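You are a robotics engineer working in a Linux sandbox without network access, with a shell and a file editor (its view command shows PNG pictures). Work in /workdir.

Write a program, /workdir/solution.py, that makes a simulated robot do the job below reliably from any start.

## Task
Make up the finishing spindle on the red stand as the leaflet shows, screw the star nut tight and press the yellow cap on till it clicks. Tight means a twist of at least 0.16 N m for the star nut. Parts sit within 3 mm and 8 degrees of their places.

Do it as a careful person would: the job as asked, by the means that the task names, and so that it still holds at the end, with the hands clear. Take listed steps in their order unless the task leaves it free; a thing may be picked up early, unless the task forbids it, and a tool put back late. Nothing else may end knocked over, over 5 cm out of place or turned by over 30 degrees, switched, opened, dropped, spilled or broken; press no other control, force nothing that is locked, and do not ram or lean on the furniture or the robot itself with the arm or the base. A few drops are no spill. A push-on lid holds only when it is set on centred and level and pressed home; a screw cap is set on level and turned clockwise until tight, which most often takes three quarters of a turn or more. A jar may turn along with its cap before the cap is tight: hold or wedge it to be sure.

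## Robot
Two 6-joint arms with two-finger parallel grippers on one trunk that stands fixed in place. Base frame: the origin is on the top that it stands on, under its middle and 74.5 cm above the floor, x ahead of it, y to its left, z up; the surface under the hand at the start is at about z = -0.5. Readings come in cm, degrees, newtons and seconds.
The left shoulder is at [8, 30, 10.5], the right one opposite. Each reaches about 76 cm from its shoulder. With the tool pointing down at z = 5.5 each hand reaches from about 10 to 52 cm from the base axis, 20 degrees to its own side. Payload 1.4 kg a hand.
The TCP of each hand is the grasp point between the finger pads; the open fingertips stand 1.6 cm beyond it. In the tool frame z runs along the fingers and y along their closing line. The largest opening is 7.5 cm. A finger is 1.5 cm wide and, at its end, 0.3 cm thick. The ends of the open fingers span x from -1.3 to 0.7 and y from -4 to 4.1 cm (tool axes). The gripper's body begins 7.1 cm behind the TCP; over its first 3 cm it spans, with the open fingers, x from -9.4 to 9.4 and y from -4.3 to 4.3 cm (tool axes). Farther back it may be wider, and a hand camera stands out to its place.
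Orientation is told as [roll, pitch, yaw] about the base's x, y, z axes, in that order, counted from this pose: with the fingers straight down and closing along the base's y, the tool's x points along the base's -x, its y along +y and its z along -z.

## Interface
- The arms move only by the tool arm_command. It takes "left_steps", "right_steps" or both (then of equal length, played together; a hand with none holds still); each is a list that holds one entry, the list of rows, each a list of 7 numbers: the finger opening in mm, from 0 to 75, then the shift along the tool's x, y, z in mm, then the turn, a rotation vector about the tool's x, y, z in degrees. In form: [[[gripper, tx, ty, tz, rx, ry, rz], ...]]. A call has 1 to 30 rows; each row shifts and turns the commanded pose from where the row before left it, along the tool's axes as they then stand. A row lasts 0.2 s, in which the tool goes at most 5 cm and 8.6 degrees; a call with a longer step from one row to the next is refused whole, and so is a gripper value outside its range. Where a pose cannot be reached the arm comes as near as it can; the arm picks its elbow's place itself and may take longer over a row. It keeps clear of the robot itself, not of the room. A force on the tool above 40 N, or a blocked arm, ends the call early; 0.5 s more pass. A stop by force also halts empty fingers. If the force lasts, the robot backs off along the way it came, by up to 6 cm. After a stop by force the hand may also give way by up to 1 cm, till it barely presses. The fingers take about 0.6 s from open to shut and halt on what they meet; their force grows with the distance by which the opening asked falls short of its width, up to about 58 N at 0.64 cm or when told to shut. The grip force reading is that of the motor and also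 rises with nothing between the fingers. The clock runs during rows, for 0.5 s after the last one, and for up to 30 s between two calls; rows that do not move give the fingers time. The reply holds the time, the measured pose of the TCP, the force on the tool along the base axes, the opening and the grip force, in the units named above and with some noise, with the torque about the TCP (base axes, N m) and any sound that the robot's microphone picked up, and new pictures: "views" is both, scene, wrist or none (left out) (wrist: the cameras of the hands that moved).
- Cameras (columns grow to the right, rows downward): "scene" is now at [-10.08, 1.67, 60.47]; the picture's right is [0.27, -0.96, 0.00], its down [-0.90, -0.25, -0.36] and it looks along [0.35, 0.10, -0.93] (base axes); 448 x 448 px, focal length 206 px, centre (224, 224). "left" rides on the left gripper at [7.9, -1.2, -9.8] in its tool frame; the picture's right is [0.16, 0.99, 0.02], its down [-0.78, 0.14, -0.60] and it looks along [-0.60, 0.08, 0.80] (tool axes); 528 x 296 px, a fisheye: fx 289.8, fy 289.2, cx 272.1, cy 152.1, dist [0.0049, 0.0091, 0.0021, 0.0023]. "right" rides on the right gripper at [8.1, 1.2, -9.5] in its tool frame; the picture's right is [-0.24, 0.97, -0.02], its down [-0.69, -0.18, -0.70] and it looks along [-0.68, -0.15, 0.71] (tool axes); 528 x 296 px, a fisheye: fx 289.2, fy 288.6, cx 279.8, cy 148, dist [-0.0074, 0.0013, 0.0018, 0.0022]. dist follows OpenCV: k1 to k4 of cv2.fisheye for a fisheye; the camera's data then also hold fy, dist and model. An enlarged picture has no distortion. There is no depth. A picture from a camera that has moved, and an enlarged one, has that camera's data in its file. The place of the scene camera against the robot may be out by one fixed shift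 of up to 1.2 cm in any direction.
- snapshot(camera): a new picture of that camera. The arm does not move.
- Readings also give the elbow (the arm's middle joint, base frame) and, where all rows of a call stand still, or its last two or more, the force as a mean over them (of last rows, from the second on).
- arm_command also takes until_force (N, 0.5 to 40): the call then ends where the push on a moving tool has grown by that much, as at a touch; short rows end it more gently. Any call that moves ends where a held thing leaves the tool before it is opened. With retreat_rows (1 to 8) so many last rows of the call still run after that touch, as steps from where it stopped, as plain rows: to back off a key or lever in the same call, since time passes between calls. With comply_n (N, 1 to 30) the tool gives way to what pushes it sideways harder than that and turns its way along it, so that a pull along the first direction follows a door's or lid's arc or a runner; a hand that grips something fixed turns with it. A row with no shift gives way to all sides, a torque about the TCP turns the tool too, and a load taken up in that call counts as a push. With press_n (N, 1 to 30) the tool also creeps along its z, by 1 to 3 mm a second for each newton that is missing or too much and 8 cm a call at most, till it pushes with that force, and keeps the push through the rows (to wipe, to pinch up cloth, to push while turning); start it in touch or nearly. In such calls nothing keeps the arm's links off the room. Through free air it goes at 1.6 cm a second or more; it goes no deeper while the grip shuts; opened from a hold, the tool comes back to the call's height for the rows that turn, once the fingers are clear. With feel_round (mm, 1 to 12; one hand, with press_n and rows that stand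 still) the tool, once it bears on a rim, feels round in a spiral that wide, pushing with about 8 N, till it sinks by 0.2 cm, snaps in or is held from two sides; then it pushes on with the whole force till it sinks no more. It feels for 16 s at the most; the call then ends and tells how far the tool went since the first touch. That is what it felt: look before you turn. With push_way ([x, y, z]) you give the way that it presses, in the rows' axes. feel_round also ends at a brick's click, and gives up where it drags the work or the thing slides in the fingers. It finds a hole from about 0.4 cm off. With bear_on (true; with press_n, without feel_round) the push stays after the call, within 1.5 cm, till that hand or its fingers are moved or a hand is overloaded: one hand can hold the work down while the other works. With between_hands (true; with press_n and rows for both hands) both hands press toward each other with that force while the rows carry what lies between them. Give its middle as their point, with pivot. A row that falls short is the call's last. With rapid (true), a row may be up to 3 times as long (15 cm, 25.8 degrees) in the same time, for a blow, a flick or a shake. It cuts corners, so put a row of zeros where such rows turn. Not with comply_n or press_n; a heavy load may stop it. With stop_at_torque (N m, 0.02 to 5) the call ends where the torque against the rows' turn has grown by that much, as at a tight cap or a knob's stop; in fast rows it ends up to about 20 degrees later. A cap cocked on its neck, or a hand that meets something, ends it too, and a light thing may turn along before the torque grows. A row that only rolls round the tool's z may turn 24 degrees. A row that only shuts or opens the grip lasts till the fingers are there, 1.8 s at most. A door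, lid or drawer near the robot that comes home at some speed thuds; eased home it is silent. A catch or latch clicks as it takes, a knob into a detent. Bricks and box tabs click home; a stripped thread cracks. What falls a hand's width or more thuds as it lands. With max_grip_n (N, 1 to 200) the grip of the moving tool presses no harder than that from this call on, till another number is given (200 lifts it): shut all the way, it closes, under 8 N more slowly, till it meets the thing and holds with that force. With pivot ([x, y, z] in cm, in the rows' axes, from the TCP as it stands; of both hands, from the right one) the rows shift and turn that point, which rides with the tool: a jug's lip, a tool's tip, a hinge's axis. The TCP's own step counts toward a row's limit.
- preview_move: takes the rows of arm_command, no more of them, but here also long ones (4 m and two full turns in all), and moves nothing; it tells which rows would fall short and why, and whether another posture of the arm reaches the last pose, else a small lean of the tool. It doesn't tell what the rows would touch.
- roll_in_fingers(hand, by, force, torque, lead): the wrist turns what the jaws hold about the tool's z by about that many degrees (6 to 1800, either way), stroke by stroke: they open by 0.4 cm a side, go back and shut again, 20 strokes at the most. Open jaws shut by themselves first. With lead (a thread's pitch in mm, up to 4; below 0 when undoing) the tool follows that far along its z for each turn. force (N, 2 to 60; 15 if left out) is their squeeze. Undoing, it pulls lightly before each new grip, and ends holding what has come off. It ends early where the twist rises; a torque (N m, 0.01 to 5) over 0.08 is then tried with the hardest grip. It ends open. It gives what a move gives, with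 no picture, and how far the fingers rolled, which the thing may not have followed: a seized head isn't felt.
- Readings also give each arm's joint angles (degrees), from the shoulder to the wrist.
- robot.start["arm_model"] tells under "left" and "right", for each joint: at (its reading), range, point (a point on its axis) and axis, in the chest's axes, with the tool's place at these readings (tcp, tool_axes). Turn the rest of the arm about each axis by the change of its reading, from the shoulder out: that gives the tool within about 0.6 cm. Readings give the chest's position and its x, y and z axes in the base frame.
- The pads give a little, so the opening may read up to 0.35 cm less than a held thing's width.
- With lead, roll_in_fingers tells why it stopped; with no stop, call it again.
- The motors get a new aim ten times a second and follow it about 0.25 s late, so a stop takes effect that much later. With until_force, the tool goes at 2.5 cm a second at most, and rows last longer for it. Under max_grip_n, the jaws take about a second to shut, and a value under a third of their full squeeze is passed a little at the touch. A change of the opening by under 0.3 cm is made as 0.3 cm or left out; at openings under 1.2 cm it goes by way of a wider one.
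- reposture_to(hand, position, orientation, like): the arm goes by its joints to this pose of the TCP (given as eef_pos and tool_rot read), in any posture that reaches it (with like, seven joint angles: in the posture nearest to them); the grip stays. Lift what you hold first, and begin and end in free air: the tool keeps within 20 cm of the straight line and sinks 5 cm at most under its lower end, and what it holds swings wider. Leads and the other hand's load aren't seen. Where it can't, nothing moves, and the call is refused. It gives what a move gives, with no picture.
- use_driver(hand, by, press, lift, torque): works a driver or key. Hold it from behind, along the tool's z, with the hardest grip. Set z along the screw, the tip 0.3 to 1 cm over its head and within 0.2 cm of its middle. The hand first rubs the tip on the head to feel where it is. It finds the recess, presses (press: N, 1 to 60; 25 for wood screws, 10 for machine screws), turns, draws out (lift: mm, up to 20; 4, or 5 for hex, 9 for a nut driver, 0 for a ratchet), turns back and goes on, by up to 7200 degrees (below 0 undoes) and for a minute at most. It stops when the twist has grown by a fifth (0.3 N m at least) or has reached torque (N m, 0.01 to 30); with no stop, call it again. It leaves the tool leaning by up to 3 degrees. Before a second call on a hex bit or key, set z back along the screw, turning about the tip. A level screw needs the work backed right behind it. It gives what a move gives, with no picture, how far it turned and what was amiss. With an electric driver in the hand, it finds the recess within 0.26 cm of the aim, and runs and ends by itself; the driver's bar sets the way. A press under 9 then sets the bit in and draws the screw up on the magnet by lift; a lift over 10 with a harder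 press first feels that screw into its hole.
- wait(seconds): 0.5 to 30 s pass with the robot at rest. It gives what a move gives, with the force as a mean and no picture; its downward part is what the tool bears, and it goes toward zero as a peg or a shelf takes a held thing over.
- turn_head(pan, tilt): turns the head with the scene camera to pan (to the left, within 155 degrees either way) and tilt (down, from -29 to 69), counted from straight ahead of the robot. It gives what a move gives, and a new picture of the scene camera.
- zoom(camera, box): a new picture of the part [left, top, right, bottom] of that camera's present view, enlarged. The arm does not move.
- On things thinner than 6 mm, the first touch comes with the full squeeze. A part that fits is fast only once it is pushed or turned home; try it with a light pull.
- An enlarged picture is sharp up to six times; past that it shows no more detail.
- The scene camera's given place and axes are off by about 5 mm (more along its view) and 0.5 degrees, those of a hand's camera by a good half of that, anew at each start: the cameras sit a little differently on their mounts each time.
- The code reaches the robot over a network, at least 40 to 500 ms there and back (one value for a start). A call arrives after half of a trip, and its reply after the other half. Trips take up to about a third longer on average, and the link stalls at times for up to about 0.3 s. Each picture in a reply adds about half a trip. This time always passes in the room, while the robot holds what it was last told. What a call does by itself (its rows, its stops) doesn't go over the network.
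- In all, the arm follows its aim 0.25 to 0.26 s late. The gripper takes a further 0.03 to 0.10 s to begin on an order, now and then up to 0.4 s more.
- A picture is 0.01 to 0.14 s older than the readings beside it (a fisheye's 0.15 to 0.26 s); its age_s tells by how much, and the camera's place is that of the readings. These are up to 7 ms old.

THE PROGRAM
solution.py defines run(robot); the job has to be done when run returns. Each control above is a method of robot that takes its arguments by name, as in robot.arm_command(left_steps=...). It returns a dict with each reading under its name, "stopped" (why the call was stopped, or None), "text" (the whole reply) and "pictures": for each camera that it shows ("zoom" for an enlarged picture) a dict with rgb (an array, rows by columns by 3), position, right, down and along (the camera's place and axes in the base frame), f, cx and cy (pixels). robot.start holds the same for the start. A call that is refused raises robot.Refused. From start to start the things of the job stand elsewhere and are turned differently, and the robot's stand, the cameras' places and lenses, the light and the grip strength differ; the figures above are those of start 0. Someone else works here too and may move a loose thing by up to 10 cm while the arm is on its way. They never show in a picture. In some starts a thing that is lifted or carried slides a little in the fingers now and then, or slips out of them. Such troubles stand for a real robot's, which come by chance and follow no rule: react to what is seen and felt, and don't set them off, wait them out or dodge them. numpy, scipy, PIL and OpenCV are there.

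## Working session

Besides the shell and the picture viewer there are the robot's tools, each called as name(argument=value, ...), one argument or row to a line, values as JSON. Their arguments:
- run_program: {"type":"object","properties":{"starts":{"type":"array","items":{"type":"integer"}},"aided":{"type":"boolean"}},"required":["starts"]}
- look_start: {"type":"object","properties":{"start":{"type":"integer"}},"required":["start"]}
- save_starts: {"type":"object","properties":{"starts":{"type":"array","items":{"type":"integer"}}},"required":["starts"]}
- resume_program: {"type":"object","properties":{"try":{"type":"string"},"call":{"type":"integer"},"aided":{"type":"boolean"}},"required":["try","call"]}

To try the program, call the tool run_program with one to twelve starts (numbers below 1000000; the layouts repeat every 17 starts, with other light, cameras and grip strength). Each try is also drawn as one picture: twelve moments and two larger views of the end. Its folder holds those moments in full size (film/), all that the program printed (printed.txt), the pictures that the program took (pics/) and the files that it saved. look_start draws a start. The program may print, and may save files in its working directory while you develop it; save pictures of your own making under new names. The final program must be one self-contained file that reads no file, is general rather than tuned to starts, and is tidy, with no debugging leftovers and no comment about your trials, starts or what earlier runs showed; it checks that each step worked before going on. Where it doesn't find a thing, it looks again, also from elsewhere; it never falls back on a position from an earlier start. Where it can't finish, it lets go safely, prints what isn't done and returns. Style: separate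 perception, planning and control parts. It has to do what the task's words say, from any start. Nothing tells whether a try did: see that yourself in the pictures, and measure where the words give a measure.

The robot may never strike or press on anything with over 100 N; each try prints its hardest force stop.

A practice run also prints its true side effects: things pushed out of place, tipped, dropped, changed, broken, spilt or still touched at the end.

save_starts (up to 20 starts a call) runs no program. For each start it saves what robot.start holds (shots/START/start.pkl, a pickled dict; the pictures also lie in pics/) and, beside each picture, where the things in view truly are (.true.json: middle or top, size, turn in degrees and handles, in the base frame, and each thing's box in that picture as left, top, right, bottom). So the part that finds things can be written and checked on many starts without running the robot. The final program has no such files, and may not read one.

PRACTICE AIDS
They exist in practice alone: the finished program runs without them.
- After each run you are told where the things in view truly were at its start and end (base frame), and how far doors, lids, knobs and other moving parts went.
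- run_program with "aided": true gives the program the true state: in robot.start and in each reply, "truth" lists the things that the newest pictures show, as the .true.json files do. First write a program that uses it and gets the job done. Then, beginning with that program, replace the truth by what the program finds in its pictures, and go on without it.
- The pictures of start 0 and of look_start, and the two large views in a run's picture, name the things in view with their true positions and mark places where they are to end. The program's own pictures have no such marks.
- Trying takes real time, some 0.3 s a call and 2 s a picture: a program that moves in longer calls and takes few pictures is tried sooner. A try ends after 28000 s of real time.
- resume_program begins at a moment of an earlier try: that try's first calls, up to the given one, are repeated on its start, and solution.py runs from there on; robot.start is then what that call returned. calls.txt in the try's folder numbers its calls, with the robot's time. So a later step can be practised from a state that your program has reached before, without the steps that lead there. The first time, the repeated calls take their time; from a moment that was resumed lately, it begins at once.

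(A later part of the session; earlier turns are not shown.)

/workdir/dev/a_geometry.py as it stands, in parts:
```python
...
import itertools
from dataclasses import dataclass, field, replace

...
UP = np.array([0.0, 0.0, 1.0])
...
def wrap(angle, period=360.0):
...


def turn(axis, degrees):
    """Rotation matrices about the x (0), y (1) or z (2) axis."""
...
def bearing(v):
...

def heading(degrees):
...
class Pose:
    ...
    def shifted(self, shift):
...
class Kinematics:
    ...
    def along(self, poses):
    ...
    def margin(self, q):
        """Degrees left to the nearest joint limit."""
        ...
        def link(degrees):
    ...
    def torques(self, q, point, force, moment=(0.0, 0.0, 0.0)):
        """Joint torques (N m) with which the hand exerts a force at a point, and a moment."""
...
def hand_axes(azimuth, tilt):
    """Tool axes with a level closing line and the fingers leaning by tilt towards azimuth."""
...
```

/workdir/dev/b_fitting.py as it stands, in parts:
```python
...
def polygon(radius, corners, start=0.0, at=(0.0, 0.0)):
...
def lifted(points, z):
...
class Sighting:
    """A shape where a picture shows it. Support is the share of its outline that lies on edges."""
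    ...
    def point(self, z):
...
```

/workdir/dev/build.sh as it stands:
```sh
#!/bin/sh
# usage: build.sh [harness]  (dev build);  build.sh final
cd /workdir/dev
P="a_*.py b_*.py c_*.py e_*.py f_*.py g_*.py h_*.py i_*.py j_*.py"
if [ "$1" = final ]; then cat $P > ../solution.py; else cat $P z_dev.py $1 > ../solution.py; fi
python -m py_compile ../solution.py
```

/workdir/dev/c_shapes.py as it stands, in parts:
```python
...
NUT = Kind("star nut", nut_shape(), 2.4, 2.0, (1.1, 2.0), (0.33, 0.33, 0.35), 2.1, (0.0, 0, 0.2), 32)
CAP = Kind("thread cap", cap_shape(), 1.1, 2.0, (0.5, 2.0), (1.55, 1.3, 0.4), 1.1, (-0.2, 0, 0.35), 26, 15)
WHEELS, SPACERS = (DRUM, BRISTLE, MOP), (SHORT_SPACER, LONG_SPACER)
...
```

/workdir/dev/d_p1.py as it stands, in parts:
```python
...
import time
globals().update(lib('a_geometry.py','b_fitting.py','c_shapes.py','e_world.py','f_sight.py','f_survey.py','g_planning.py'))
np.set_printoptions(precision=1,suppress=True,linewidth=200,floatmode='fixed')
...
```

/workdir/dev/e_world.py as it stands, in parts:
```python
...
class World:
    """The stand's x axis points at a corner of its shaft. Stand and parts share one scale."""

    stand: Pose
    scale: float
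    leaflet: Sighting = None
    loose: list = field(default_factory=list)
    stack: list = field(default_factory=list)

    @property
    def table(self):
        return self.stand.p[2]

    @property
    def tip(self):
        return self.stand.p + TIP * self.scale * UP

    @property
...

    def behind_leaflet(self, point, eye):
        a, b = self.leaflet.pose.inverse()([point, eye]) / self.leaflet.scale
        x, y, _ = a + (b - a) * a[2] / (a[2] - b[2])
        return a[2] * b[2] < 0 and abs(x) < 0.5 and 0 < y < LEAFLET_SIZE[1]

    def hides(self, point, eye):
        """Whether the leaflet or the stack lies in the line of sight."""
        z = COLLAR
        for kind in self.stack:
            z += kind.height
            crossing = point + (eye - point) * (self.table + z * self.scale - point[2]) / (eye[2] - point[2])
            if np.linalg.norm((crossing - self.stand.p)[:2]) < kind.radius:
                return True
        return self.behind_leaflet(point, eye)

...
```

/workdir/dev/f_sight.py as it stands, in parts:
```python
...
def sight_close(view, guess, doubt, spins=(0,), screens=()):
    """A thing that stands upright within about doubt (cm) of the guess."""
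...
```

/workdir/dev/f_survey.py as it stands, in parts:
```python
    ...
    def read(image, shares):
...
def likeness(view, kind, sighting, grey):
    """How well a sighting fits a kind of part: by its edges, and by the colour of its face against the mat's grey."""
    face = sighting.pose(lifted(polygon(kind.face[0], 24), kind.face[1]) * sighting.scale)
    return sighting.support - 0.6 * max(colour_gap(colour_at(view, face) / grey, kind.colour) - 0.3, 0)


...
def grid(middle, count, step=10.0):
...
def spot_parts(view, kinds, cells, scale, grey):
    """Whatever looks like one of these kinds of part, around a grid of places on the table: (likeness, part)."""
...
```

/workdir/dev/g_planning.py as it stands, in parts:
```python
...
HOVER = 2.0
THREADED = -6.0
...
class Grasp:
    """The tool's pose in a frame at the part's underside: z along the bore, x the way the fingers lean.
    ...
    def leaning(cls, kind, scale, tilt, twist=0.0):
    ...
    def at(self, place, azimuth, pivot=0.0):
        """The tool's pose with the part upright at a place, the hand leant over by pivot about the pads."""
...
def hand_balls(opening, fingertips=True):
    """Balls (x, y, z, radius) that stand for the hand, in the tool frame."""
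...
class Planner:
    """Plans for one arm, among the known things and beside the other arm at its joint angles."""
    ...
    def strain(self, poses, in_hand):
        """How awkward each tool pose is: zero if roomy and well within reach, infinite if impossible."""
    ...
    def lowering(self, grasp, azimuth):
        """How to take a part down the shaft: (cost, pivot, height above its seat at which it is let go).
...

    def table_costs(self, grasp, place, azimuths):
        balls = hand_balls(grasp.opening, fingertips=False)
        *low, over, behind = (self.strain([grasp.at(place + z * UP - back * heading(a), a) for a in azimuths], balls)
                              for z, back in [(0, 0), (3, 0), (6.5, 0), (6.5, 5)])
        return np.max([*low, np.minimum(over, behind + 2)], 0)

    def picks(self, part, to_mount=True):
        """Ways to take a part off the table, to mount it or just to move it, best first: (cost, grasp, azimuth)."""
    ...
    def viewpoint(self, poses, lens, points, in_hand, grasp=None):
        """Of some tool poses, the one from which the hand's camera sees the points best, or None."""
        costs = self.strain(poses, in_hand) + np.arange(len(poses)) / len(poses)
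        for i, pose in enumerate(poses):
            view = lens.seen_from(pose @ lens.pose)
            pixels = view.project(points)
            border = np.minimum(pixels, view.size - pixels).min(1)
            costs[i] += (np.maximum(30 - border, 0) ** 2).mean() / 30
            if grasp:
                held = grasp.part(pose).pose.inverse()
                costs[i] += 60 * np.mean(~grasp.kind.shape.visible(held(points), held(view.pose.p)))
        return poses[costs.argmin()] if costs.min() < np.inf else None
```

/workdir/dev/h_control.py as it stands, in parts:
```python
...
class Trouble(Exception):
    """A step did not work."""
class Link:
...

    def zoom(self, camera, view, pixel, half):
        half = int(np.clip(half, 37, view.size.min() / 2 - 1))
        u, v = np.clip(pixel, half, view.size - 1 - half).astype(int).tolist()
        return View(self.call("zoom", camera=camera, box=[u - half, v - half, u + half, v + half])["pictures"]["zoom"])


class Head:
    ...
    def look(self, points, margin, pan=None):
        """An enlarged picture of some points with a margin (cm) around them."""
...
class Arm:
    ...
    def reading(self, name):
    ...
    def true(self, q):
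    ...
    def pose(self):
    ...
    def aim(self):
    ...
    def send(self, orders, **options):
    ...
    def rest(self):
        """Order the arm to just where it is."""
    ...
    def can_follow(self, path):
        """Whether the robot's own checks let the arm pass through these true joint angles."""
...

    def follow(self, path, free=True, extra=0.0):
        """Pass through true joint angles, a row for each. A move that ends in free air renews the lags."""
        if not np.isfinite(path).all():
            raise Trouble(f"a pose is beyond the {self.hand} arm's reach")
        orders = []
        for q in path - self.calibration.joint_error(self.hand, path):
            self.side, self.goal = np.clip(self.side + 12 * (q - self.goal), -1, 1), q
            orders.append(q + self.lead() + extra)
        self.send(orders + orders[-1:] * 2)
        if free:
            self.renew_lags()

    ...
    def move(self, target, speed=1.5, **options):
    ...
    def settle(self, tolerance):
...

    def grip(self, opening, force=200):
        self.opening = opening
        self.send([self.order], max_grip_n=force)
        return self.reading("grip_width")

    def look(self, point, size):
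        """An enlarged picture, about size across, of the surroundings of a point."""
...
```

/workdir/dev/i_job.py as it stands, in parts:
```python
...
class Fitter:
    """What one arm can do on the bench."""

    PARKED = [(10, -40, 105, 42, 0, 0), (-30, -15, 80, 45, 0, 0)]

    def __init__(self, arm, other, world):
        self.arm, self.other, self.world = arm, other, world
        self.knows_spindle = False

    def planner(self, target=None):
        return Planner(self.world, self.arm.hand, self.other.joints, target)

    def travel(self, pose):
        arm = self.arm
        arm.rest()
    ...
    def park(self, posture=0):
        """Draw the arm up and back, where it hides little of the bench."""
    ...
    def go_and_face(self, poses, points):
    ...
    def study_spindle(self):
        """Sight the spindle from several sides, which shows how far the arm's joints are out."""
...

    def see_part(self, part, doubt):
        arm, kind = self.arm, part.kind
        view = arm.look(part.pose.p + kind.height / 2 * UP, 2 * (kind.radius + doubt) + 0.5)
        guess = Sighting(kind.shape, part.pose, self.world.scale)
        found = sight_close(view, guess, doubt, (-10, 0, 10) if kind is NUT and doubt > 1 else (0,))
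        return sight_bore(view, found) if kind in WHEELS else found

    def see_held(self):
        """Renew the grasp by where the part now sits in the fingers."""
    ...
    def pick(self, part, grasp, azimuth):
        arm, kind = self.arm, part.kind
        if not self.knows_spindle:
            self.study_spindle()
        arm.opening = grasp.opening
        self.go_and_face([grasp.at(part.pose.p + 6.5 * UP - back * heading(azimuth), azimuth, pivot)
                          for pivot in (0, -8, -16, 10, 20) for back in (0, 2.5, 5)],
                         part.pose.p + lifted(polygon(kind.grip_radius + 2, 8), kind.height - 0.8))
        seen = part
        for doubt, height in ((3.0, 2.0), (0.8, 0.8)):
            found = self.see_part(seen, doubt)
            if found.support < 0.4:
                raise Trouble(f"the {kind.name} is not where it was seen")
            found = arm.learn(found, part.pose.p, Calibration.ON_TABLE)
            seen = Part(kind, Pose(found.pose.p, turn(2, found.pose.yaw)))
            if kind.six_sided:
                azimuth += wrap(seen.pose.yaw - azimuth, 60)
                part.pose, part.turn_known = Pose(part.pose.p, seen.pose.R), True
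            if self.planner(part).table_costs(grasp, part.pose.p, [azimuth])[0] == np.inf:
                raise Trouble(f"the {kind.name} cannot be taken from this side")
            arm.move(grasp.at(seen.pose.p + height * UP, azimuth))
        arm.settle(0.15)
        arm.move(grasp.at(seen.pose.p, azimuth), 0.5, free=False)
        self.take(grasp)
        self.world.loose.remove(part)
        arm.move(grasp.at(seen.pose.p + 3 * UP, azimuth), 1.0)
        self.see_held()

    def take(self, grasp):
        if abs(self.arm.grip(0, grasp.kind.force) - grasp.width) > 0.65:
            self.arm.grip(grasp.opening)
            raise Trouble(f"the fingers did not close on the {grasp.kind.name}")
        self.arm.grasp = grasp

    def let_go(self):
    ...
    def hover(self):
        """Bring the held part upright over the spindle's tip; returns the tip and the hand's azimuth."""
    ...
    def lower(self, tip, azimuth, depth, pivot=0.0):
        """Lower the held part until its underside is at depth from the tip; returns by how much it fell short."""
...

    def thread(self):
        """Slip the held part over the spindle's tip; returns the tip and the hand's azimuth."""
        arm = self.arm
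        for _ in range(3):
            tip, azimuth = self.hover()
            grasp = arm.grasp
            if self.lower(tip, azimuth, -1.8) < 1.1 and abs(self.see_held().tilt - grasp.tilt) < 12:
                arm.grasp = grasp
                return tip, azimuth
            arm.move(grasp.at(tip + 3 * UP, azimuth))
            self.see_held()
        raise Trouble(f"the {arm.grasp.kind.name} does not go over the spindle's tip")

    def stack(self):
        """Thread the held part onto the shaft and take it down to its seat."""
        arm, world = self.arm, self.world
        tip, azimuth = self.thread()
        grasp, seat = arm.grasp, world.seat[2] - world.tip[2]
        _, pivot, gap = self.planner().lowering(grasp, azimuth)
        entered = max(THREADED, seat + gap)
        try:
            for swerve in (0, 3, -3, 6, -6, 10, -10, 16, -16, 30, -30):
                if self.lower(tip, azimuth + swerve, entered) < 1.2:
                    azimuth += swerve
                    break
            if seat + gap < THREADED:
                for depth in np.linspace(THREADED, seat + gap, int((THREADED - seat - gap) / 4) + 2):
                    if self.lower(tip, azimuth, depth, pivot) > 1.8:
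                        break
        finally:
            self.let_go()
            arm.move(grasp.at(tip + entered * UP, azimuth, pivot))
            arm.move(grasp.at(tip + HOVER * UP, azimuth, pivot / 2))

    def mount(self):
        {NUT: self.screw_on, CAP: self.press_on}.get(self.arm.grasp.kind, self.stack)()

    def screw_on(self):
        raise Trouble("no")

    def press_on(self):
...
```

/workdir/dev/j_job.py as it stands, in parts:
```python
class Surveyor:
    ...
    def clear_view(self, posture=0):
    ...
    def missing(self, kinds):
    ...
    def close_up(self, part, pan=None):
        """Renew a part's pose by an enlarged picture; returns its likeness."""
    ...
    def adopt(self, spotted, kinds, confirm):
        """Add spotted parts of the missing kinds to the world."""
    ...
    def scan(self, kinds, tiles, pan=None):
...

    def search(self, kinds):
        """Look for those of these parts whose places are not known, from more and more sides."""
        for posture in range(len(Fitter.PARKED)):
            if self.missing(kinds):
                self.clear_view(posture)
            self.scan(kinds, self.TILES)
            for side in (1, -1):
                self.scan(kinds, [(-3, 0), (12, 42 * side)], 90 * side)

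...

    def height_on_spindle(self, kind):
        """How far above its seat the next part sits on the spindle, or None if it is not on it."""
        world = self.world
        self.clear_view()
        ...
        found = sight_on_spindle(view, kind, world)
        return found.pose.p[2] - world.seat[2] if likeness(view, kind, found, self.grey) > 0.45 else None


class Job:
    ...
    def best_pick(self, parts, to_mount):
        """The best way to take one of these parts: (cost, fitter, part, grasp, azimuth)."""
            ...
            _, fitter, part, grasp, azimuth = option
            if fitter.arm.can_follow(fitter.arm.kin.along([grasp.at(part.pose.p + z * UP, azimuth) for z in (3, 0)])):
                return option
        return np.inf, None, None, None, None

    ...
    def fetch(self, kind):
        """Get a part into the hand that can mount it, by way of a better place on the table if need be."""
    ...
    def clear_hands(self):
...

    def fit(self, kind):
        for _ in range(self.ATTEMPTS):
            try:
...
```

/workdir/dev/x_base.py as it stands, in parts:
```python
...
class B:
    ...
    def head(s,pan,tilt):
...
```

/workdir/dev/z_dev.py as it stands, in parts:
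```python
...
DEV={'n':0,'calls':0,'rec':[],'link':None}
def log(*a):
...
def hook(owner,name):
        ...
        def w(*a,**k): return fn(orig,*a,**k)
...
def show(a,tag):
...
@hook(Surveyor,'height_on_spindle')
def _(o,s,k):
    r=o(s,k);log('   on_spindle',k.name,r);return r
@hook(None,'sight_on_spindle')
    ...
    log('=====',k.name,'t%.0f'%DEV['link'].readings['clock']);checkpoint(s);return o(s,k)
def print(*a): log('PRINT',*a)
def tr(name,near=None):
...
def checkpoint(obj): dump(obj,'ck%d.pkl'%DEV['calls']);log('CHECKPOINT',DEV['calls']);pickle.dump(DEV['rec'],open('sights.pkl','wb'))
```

View /workdir/pics/m.png

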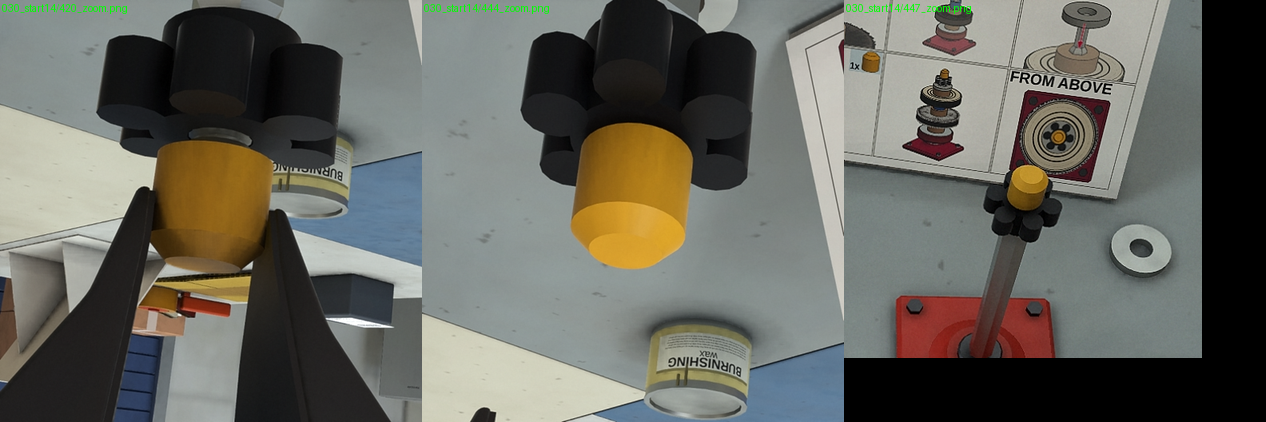

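```bash
cd /workdir/dev
python - <<'E'
def sub(f,a,b,n=1):
    s=open(f).read();assert a in s,(f,a);open(f,'w').write(s.replace(a,b,n))
sub('e_world.py','''    stack: list = field(default_factory=list)
''','''    stack: list = field(default_factory=list)
    last_place: np.ndarray = None
''')
sub('e_world.py','''    def behind_leaflet(''','''    def forget(self, part):
        self.loose.remove(part)
        self.last_place = part.pose.p

    def behind_leaflet(''')
sub('h_control.py','''    def follow(self, path, free=True, extra=0.0):''','''    def follow(self, path, free=True, extra=0.0, **options):''')
sub('h_control.py','''        self.send(orders + orders[-1:] * 2)''','''        self.send(orders + orders[-1:] * 2, **options)''')
sub('h_control.py','''    def grip(self''','''    def press(self, point, force):
        """Bear down on a point with about this force."""
        q = self.true(self.goal)
        self.follow(q[None], free=False, extra=self.kin.torques(q, point, -force * UP) / self.STIFFNESS)

    def grip(self''')
sub('g_planning.py','''    def table_costs(self''','''    def regrip(self, kind, place):
        """How to take hold of a part on the spindle: (cost, grasp, azimuth). A nut needs room for a sixth of a turn."""
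        azimuths, options = self.azimuths(place), []
        if kind in WHEELS:
            azimuths = azimuths[::6] + wrap(self.world.stand.yaw - azimuths[0], 60)
        for tilt in range(22, 67, 4):
            grasp = Grasp.leaning(kind, self.world.scale, tilt)
            balls = hand_balls(grasp.opening, fingertips=False)
            stations = [(self.world.tip + HOVER * UP, 0), (place, 0)] + [(place, -32), (place, 32)] * (kind is NUT)
            costs = sum(self.strain([grasp.at(at, a + swerve) for a in azimuths], balls) for at, swerve in stations)
            options.append((costs.min() + ((tilt - kind.tilt) / 8) ** 2, grasp, azimuths[costs.argmin()]))
        return min(options, key=lambda option: option[0])

    def table_costs(self''')
sub('g_planning.py','''            if grasp:
                held''','''            costs[i] += 60 * np.mean([self.world.hides(point, view.pose.p) for point in points])
            if grasp:
                held''')
sub('e_world.py','''            crossing = point + (eye - point) * (self.table + z * self.scale - point[2]) / (eye[2] - point[2])
            if np.linalg.norm((crossing - self.stand.p)[:2]) < kind.radius:''','''            share = (self.table + z * self.scale - point[2]) / (eye[2] - point[2])
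            if 0.1 < share < 1 and np.linalg.norm((point + share * (eye - point) - self.stand.p)[:2]) < kind.radius:''')
s=open('i_job.py').read()
s=s.replace('''            if found.support < 0.4:
                raise Trouble(f"the {kind.name} is not where''','''            if found.support < 0.4:
                self.world.forget(part)
                raise Trouble(f"the {kind.name} is not where''')
s=s.replace("self.world.loose.remove(part)","self.world.forget(part)")
s=s.replace('''    def see_part(self''','''    def look_down_on(self, place):
        poses = [Pose(place + height * UP - (0.75 * height + tilt / 2) * heading(azimuth), hand_axes(azimuth, tilt))
                 for height, tilt in [(12, 0), (16, 10)] for azimuth in self.planner().azimuths(place, 20)]
        self.go_and_face(poses, place + lifted(polygon(6, 8), 0))
        return self.arm.look(place, 32)

    def see_part(self''')
s=s[:s.index('    def thread(self')]+'''    def thread(self):
        """Slip the held part over the spindle's tip; returns the tip and the hand's azimuth.

        A narrow bore may land on the tip's rim. It is then lifted and set down again, a little elsewhere each time.
        """
        arm, kind = self.arm, self.arm.grasp.kind
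        depth, entered = (-1.5, -0.65) if kind is CAP else (-1.8, -0.8)
        for spread in (0.03, 0.05, 0.08):
            tip, azimuth = self.hover()
            grasp, drift = arm.grasp, np.zeros(3)
            for touch in range(10 if kind in (NUT, CAP) else 2):
                spot = tip + spread * touch ** 0.5 * heading(137.5 * touch) - drift
                if depth + self.lower(spot, azimuth, depth) < entered:
                    if abs(self.see_held().tilt - grasp.tilt) < 12:
                        arm.grasp = grasp
                        return tip, azimuth
                    break
                drift += (arm.miss * [1, 1, 0] - drift) / (touch + 1.5)
                arm.move(grasp.at(spot + 0.6 * UP, azimuth), 0.7)
            arm.move(grasp.at(tip + 3 * UP, azimuth))
            self.see_held()
        raise Trouble(f"the {kind.name} does not go over the spindle's tip")

    def slide_down(self, tip, azimuth):
        """Take a threaded part down the shaft to its seat, let go and come off the spindle."""
        arm, world = self.arm, self.world
        grasp, seat = arm.grasp, world.seat[2] - world.tip[2]
        _, pivot, gap = (0, 0, 0.4 * (grasp.kind is NUT)) if grasp.kind in (NUT, CAP) else self.planner().lowering(grasp, azimuth)
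        entered = max(THREADED, seat + gap)
        try:
            for swerve in (0, 3, -3, 6, -6, 10, -10, 16, -16, 30, -30):
                if self.lower(tip, azimuth + swerve, entered) < 1.2:
                    azimuth += swerve
                    break
            if seat + gap < THREADED:
                for depth in np.linspace(THREADED, seat + gap, int((THREADED - seat - gap) / 4) + 2):
                    if self.lower(tip, azimuth, depth, pivot) > 1.8:
                        break
        finally:
            self.let_go()
            arm.move(grasp.at(tip + entered * UP, azimuth, pivot))
            arm.move(grasp.at(tip + HOVER * UP, azimuth, pivot / 2))

    def mount(self):
        self.slide_down(*self.thread())

    @contextmanager
    def around(self, grasp, place, azimuth):
        """Sight a part that is on the spindle and yield its pose; afterwards let go and come off the spindle."""
        arm, world, kind = self.arm, self.world, grasp.kind
        if not self.knows_spindle:
            self.study_spindle()
        arm.opening = grasp.opening
        over = grasp.at(world.tip + HOVER * UP, azimuth)
        self.travel(over)
        view = arm.look(place + kind.height / 2 * UP, 2 * kind.radius + 3)
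        found = sight_close(view, Sighting(kind.shape, Pose(place), world.scale), 1.2, range(0, 60, 6 if kind is NUT else 60))
        if found.support < 0.35:
            raise Trouble(f"the hand's camera does not make out the {kind.name} on the spindle")
        try:
            yield found.pose
        finally:
            arm.rest()
            arm.grasp = None
            arm.grip(grasp.opening)
            arm.move(arm.aim.shifted(UP))
            arm.move(over)

    def stroke(self, place, azimuth, speed):
        """Turn the gripped nut on to an azimuth; returns the torque (N m) that the motors then exert."""
        self.arm.move(self.arm.grasp.at(place, azimuth), speed, free=False)
        return self.arm.reading("moment")[2]

    def tighten(self, grasp, place, azimuth):
        """Run the nut down in strokes of a sixth of a turn, with a grip so light that it cannot strip the thread."""
        arm, end = self.arm, azimuth - 30
        with self.around(grasp, place, azimuth) as nut:
            place = np.append(nut.p[:2], max(nut.p[2] - 0.4, self.world.seat[2] + 0.4))
            start = end + (nut.yaw - end) % 60
            for _ in range(60):
                arm.move(grasp.at(place, start), 2.5)
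                self.take(grasp, 14)
                try:
                    arm.move(grasp.at(place, end), 2.5, free=False, stop_at_torque=0.3)
                except Trouble:
                    break
                self.let_go()
                start = end + 60

    def press_home(self, grasp, place, azimuth):
        """Press the cap down, harder and harder, until it clicks."""
        arm = self.arm
        with self.around(grasp, place, azimuth) as cap:
            arm.move(grasp.at(cap.p + 0.3 * UP, azimuth), 0.7)
            arm.settle(0.12)
            self.take(grasp, 40)
            arm.move(grasp.at(cap.p - 0.5 * UP, azimuth), 0.7, free=False)
            for force in range(4, 35, 3):
                arm.press(cap.p, force)
                if arm.link.heard_click():
                    return
        raise Trouble("the cap did not click")

    def reseat(self, grasp, place, azimuth):
        """Take hold of a part that hangs on the spindle and work it down."""
        with self.around(grasp, place, azimuth) as part:
            self.arm.move(grasp.at(part.p, azimuth), 0.7)
            self.take(grasp, grasp.kind.force)
            self.slide_down(np.append(part.p[:2], self.world.tip[2]), azimuth)
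'''
s=s.replace('''    def take(self, grasp):
        if abs(self.arm.grip(0, grasp.kind.force)''','''    def take(self, grasp, force):
        if abs(self.arm.grip(0, force)''').replace("        self.take(grasp)\n","        self.take(grasp, kind.force)\n")
open('i_job.py','w').write(s)
sub('a_geometry.py','from dataclasses','from contextlib import contextmanager\nfrom dataclasses')
sub('h_control.py','''    def zoom(self''','''    def heard_click(self):
        return any(word in sound for sound in self.sounds for word in ("snap", "click"))

    def zoom(self''')
s=open('j_job.py').read()
a=s.index('    def search(self');b=s.index('    def height_on_spindle')
s=s[:a]+'''    def scan_by_hand(self, kinds, place):
        for fitter in sorted(self.fitters, key=lambda fitter: np.linalg.norm(place - fitter.arm.kin.base)):
            if self.missing(kinds):
                with suppress(Trouble):
                    spotted = spot_parts(fitter.look_down_on(place), self.missing(kinds), grid(place, 5, 6), self.world.scale, None)
                    self.adopt(spotted, kinds, lambda score, part: score > self.SURE)
                fitter.park()

    def search(self, kinds, postures=(0,)):
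        """Look over the bench for those of these parts whose places are not known."""
        for posture in postures:
            if self.missing(kinds):
                self.clear_view(posture)
            self.scan(kinds, self.TILES)
            for side in (1, -1):
                self.scan(kinds, [(-3, 0), (12, 42 * side)], 90 * side)

    def locate(self, kind):
        """The loose parts of a kind, seen afresh. One that is gone is looked for from more and more sides."""
        world = self.world
        self.clear_view()
        eye = self.head.face(0).pose.p
        for part in [part for part in world.loose if part.kind is kind]:
            hidden = any(world.hides(point, eye) for point in part.pose.p + lifted(polygon(kind.radius, 6), 0))
            if not hidden and self.close_up(part) < self.SURE:
                world.forget(part)
        if world.last_place is not None:
            self.scan([kind], [world.last_place[:2]])
            self.scan_by_hand([kind], world.last_place)
        self.search([kind], (0, 1))
        for place in [world.stand.p + 15 * heading(bearing(world.stand.p - eye)), (12, 45, 0), (12, -45, 0)]:
            self.scan_by_hand([kind], np.append(place[:2], world.table))
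        self.clear_view()
        if self.missing([kind]):
            raise Trouble(f"the {kind.name} is nowhere to be seen")
        return [part for part in world.loose if part.kind is kind]

'''+s[b:]
s=s.replace('''    def height_on_spindle(self, kind):''','''    def height_on_spindle(self, kind, expected):''').replace('''self.grey) > 0.45 else None''','''self.grey) > (0.25 if expected else 0.5) else None''')
s=s.replace('''            if fitter.arm.can_follow(fitter.arm.kin.along([grasp.at(part.pose.p + z * UP, azimuth) for z in (3, 0)])):''','''            shifts = [3 * UP, 0 * UP, -2 * heading(bearing(part.pose.p)), -2 * heading(0)]
            if fitter.arm.can_follow(fitter.arm.kin.along([grasp.at(part.pose.p + shift, azimuth) for shift in shifts])):''')
s=s[:s.index('    def fit(self')]+'''    def finish(self, kind, height):
        """Bring home a part that is on the spindle."""
        place = self.world.seat + height * UP
        (cost, grasp, azimuth), fitter = min(((fitter.planner().regrip(kind, place), fitter) for fitter in self.fitters),
                                             key=lambda option: option[0][0])
        if cost == np.inf:
            raise Trouble(f"no hand gets at the {kind.name} on the spindle")
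        {NUT: fitter.tighten, CAP: fitter.press_home}.get(kind, fitter.reseat)(grasp, place, azimuth)

    def fit(self, kind):
        height, fast = None, kind not in (NUT, CAP)
        for _ in range(self.ATTEMPTS):
            expected = height is not None
            try:
                if expected:
                    self.finish(kind, height)
                    fast = True
                else:
                    self.fetch(kind).mount()
                    expected = True
            except Trouble as trouble:
                print(f"Trouble: {trouble}.")
            self.clear_hands()
            height = self.surveyor.height_on_spindle(kind, expected)
            if fast and height is not None and height < 1.2:
                self.world.stack.append(kind)
                return
        raise Trouble(f"the {kind.name} could not be put on")

    def make_room(self):
        """Move the parts that would be hard to take once the wheels overhang them."""
        for part in list(self.world.loose):
            below = self.order[:len(self.order) - 1 - self.order[::-1].index(part.kind)]
            now, later = (min([np.inf] + [cost for fitter in self.fitters for cost, _, _ in
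                                          Planner(replace(self.world, loose=[], stack=stack), fitter.arm.hand).picks(part)])
                          for stack in ([], below))
            if later > now + self.RELAY:
                _, fitter, *pick = self.best_pick([part], False)
                fitter.pick(*pick)
                self.clear_hands()
'''
open('j_job.py','w').write(s)
sub('a_geometry.py','import contextmanager','import contextmanager, suppress')
sub('f_survey.py','''    face = sighting.pose(lifted''','''    if grey is None:
        return sighting.support
    face = sighting.pose(lifted''')
sub('z_dev.py','''def _(o,s,k):
    r=o(s,k);log('   on_spindle''','''def _(o,s,k,e):
    r=o(s,k,e);log('   on_spindle''')
E
grep -n "mounting(grasp)" g_planning.py
```

```text
241:                costs += ((tilt - part.kind.tilt) / 8) ** 2 + self.mounting(grasp)[0]
```

```bash
cd /workdir/dev && python - <<'E'
s=open('i_job.py').read()
a=s.index('    def stroke(self');b=s.index('    def press_home')
s=s[:a]+'''    def twist(self, grasp, place, start):
        """Grip the nut and turn it a little, slowly; returns the largest twist (N m) that it took."""
        arm, moments = self.arm, []
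        for ahead in (5, 0, -2, -4, -6, -8, -10):
            arm.move(grasp.at(place, start + ahead), free=ahead >= 0)
            moments.append(arm.reading("moment")[2])
            if ahead == 0:
                self.take(grasp, self.NUT_GRIP)
        return max(moments[2:]) - moments[1]

    def tighten(self, grasp, place, azimuth):
        """Run the nut down in strokes of a sixth of a turn until it stops, then measure the twist that it takes."""
        arm, end = self.arm, azimuth - 30
        for _ in range(5):
            with self.around(grasp, place, azimuth) as nut:
                place = np.append(nut.p[:2], self.world.seat[2] + 0.45)
                if self.twist(grasp, place, azimuth + 3 + wrap(nut.yaw - azimuth - 3, 60)) > self.TIGHT:
                    return
                with suppress(Trouble):
                    for _ in range(50):
                        arm.move(grasp.at(place, end), 2.6, free=False, stop_at_torque=self.TIGHT)
                        self.let_go()
                        arm.move(grasp.at(place, end + 60), 2.6)
                        self.take(grasp, self.NUT_GRIP)
        raise Trouble("the star nut does not come tight")

'''+s[b:]
s=s.replace('''(-30, -15, 80, 45, 0, 0)]
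''','''(-30, -15, 80, 45, 0, 0)]
    TIGHT = 0.3
    NUT_GRIP = 15
''')
open('i_job.py','w').write(s)
s=open('z_dev.py').read()
s=s.replace("def print(*a)","""@hook(Fitter,'twist')
def _(o,s,*a):
    DEV['F']=True;r=o(s,*a);log('   TWIST',r);return r
@hook(Arm,'press')
def _(o,s,p,n): o(s,p,n);show(s,'press %d'%n)
def print(*a)""")
open('z_dev.py','w').write(s)
E
cat > x5.py <<'E'
def run(robot):
    try:
        j=Job(robot);w=j.world;log(w.stand.p,w.stand.yaw,w.scale,w.leaflet.pose.p,w.leaflet.support,[k.name[:3] for k in j.order],[f.arm.hand for f in j.fitters])
        j.surveyor.search(j.order);log('MISSING',[k.name for k in j.surveyor.missing(j.order)],'t',DEV['link'].readings['clock'])
        j.make_room()
        for k in j.order: j.fit(k)
        checkpoint(j);log('DONE')
    except Exception: log(traceback.format_exc())
E
./build.sh x5.py
cat > ../ls.sh <<'E'
#!/bin/sh
# short log
for d in "$@"; do echo "## $d"; grep -v "^  [lr] \|    cal \|CHECK\|^    sight\|close_up\|every row is in\|held tilt\|^    ~\|^  File\|def w(\|  ~~" $d/log.txt | sed 's/the commanded pose is now the measured one//; s/^ *//' | cut -c1-150 | awk '/^=====/{printf "\n%s ",$0;next}{printf "| %s ",$0}END{print ""}' | sed 's/best_pick True/bp/g; s/on_spindle [a-z ]*/on /g; s/arm_command //g'; done
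E
chmod +x ../ls.sh
```

```text
(no output)
```

run_program(
  starts=[5,14,0,16],
  aided=true,
)

```text
start 5: the program ran to its end; ended at 1159 s after 582 calls; force stops 0; side effects: none; picture: runs/031_start5/film.png
truly, at the start (base frame, cm): spindle flange middle [29.4, 16.0, -0.3], turned -117.0 degrees; scouring drum middle [16.6, -18.2, 1.1], turned 147.0 degrees; short spacer middle [38.3, 3.2, 0.0], turned 30.0 degrees; bristle wheel middle [38.9, -48.4, 1.1], turned -119.0 degrees; long spacer middle [30.5, -27.1, 0.4], turned -43.0 degrees; calico mop middle [29.1, 32.1, 1.1], turned -6.0 degrees; spindle flange middle [9.8, -9.1, -0.3], turned 32.0 degrees; star nut middle [41.6, -21.3, 0.3], turned 107.0 degrees; thread cap middle [8.2, 9.8, 0.3], turned -66.0 degrees; spindle leaflet middle [58.4, 0.0, 11.6], turned -94.0 degrees; sandal footbed middle [30.8, 65.5, 2.4], turned 4.0 degrees; sole cement tin middle [76.2, 54.4, 4.5], turned 73.0 degrees
truly, at the end (base frame, cm): spindle flange middle [26.7, -11.7, 2.5], turned -137.0 degrees; scouring drum middle [26.8, -11.7, 4.6], turned 154.0 degrees; short spacer middle [26.8, -11.7, 7.0], turned 7.0 degrees; bristle wheel middle [26.7, -11.7, 9.5], turned -26.0 degrees; calico mop middle [26.7, -11.6, 15.0], turned -86.0 degrees; spindle flange middle [26.8, -11.6, 17.2], turned 80.0 degrees; star nut middle [26.7, -11.6, 18.5], turned -52.0 degrees; thread cap middle [26.7, -11.6, 20.7], turned -124.0 degrees

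start 14: the program ran to its end; ended at 1270 s after 614 calls; force stops 0; side effects: none; picture: runs/031_start14/film.png
truly, at the start (base frame, cm): spindle flange middle [21.7, 9.5, 0.2], turned -131.0 degrees; scouring drum middle [19.3, -24.8, 1.6], turned -97.0 degrees; short spacer middle [15.1, -4.5, 0.5], turned -149.0 degrees; bristle wheel middle [35.0, 40.1, 1.6], turned -24.0 degrees; long spacer middle [38.9, 4.4, 0.9], turned 116.0 degrees; calico mop middle [26.3, -57.1, 1.6], turned -132.0 degrees; spindle flange middle [35.8, -25.2, 0.2], turned 112.0 degrees; star nut middle [34.6, 24.1, 0.8], turned 128.0 degrees; thread cap middle [12.5, -14.6, 0.8], turned 131.0 degrees; spindle leaflet middle [54.2, -5.2, 13.0], turned -100.0 degrees; burnishing wax tin middle [63.5, -55.0, 3.1], turned -149.0 degrees; sandal footbed middle [36.6, 65.6, 2.8], turned -1.0 degrees
truly, at the end (base frame, cm): spindle flange middle [25.0, -11.1, 17.6], turned -154.0 degrees; scouring drum middle [25.1, -11.1, 5.1], turned -91.0 degrees; bristle wheel middle [25.1, -11.0, 9.9], turned -92.0 degrees; long spacer middle [25.1, -11.0, 12.7], turned 90.0 degrees; calico mop middle [25.1, -11.0, 15.5], turned -31.0 degrees; star nut middle [25.1, -11.0, 19.0], turned -48.0 degrees; thread cap middle [25.1, -11.0, 21.1], turned 158.0 degrees

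start 0: the program ran to its end; ended at 212 s after 416 calls; force stops 0; side effects: none; picture: runs/031_start0/film.png
truly, at the start (base frame, cm): spindle flange middle [44.7, 37.1, -0.1], turned 48.0 degrees; scouring drum middle [-1.9, 17.0, 1.3], turned 95.0 degrees; short spacer middle [8.1, 14.9, 0.2], turned -50.0 degrees; bristle wheel middle [69.5, 25.7, 1.3], turned -54.0 degrees; long spacer middle [29.1, 31.2, 0.6], turned 152.0 degrees; calico mop middle [-12.7, -1.2, 1.3], turned -101.0 degrees; spindle flange middle [41.5, 2.8, -0.1], turned -140.0 degrees; star nut middle [32.1, 2.6, 0.5], turned -118.0 degrees; thread cap middle [21.7, 3.6, 0.5], turned -61.0 degrees; spindle leaflet middle [40.5, -13.8, 13.4], turned -170.0 degrees; valet box leaflet middle [37.9, -49.1, 13.4], turned 16.0 degrees
truly, at the end (base frame, cm): spindle flange middle [30.9, 14.0, 2.7], turned 13.0 degrees; scouring drum middle [-1.9, 17.0, 1.3], turned 95.0 degrees; short spacer middle [8.1, 14.9, 0.2], turned -50.0 degrees; bristle wheel middle [69.5, 25.7, 1.3], turned -54.0 degrees; long spacer middle [29.1, 31.2, 0.6], turned 152.0 degrees; calico mop middle [-12.7, -1.2, 1.3], turned -101.0 degrees; spindle flange middle [41.5, 2.8, -0.1], turned -140.0 degrees; star nut middle [32.1, 2.6, 0.5], turned -118.0 degrees; thread cap middle [21.7, 3.6, 0.5], turned -61.0 degrees; spindle leaflet middle [40.5, -13.8, 13.4], turned -170.0 degrees; valet box leaflet middle [37.9, -49.1, 13.4], turned 16.0 degrees

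start 16: the program ran to its end; ended at 1173 s after 672 calls; force stops 0; side effects: none; picture: runs/031_start16/film.png
truly, at the start (base frame, cm): spindle flange middle [39.6, 0.8, -0.6], turned 58.0 degrees; scouring drum middle [26.2, -45.8, 0.8], turned -46.0 degrees; short spacer middle [37.7, -18.4, -0.3], turned -103.0 degrees; bristle wheel middle [33.5, 29.6, 0.8], turned 63.0 degrees; long spacer middle [18.1, -43.0, 0.0], turned 107.0 degrees; calico mop middle [21.1, -64.8, 0.8], turned -82.0 degrees; spindle flange middle [28.6, -5.8, -0.6], turned -130.0 degrees; star nut middle [45.1, 5.5, -0.1], turned 101.0 degrees; thread cap middle [20.7, 2.9, -0.1], turned -178.0 degrees; spindle leaflet middle [58.9, -20.4, 12.0], turned -83.0 degrees; sandal footbed middle [40.0, 51.8, 1.8], turned 21.0 degrees; jute platform middle [36.2, 62.0, 0.9], turned 21.0 degrees; parts board middle [37.3, 62.4, 0.7], turned -69.0 degrees
truly, at the end (base frame, cm): spindle flange middle [27.6, -19.5, 2.2], turned 94.0 degrees; scouring drum middle [27.6, -19.6, 4.3], turned -28.0 degrees; bristle wheel middle [27.6, -19.6, 9.1], turned -28.0 degrees; long spacer middle [27.7, -19.5, 11.9], turned -131.0 degrees; calico mop middle [21.1, -64.8, 0.8], turned -82.0 degrees; spindle flange middle [28.6, -5.8, -0.6], turned -130.0 degrees; star nut middle [45.1, 5.5, -0.1], turned 101.0 degrees; thread cap middle [20.7, 2.9, -0.1], turned -178.0 degrees; sandal footbed middle [40.0, 51.8, 1.8], turned 21.0 degrees; spindle leaflet middle [58.9, -20.4, 12.0], turned -83.0 degrees; jute platform middle [36.2, 62.0, 0.9], turned 21.0 degrees
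```

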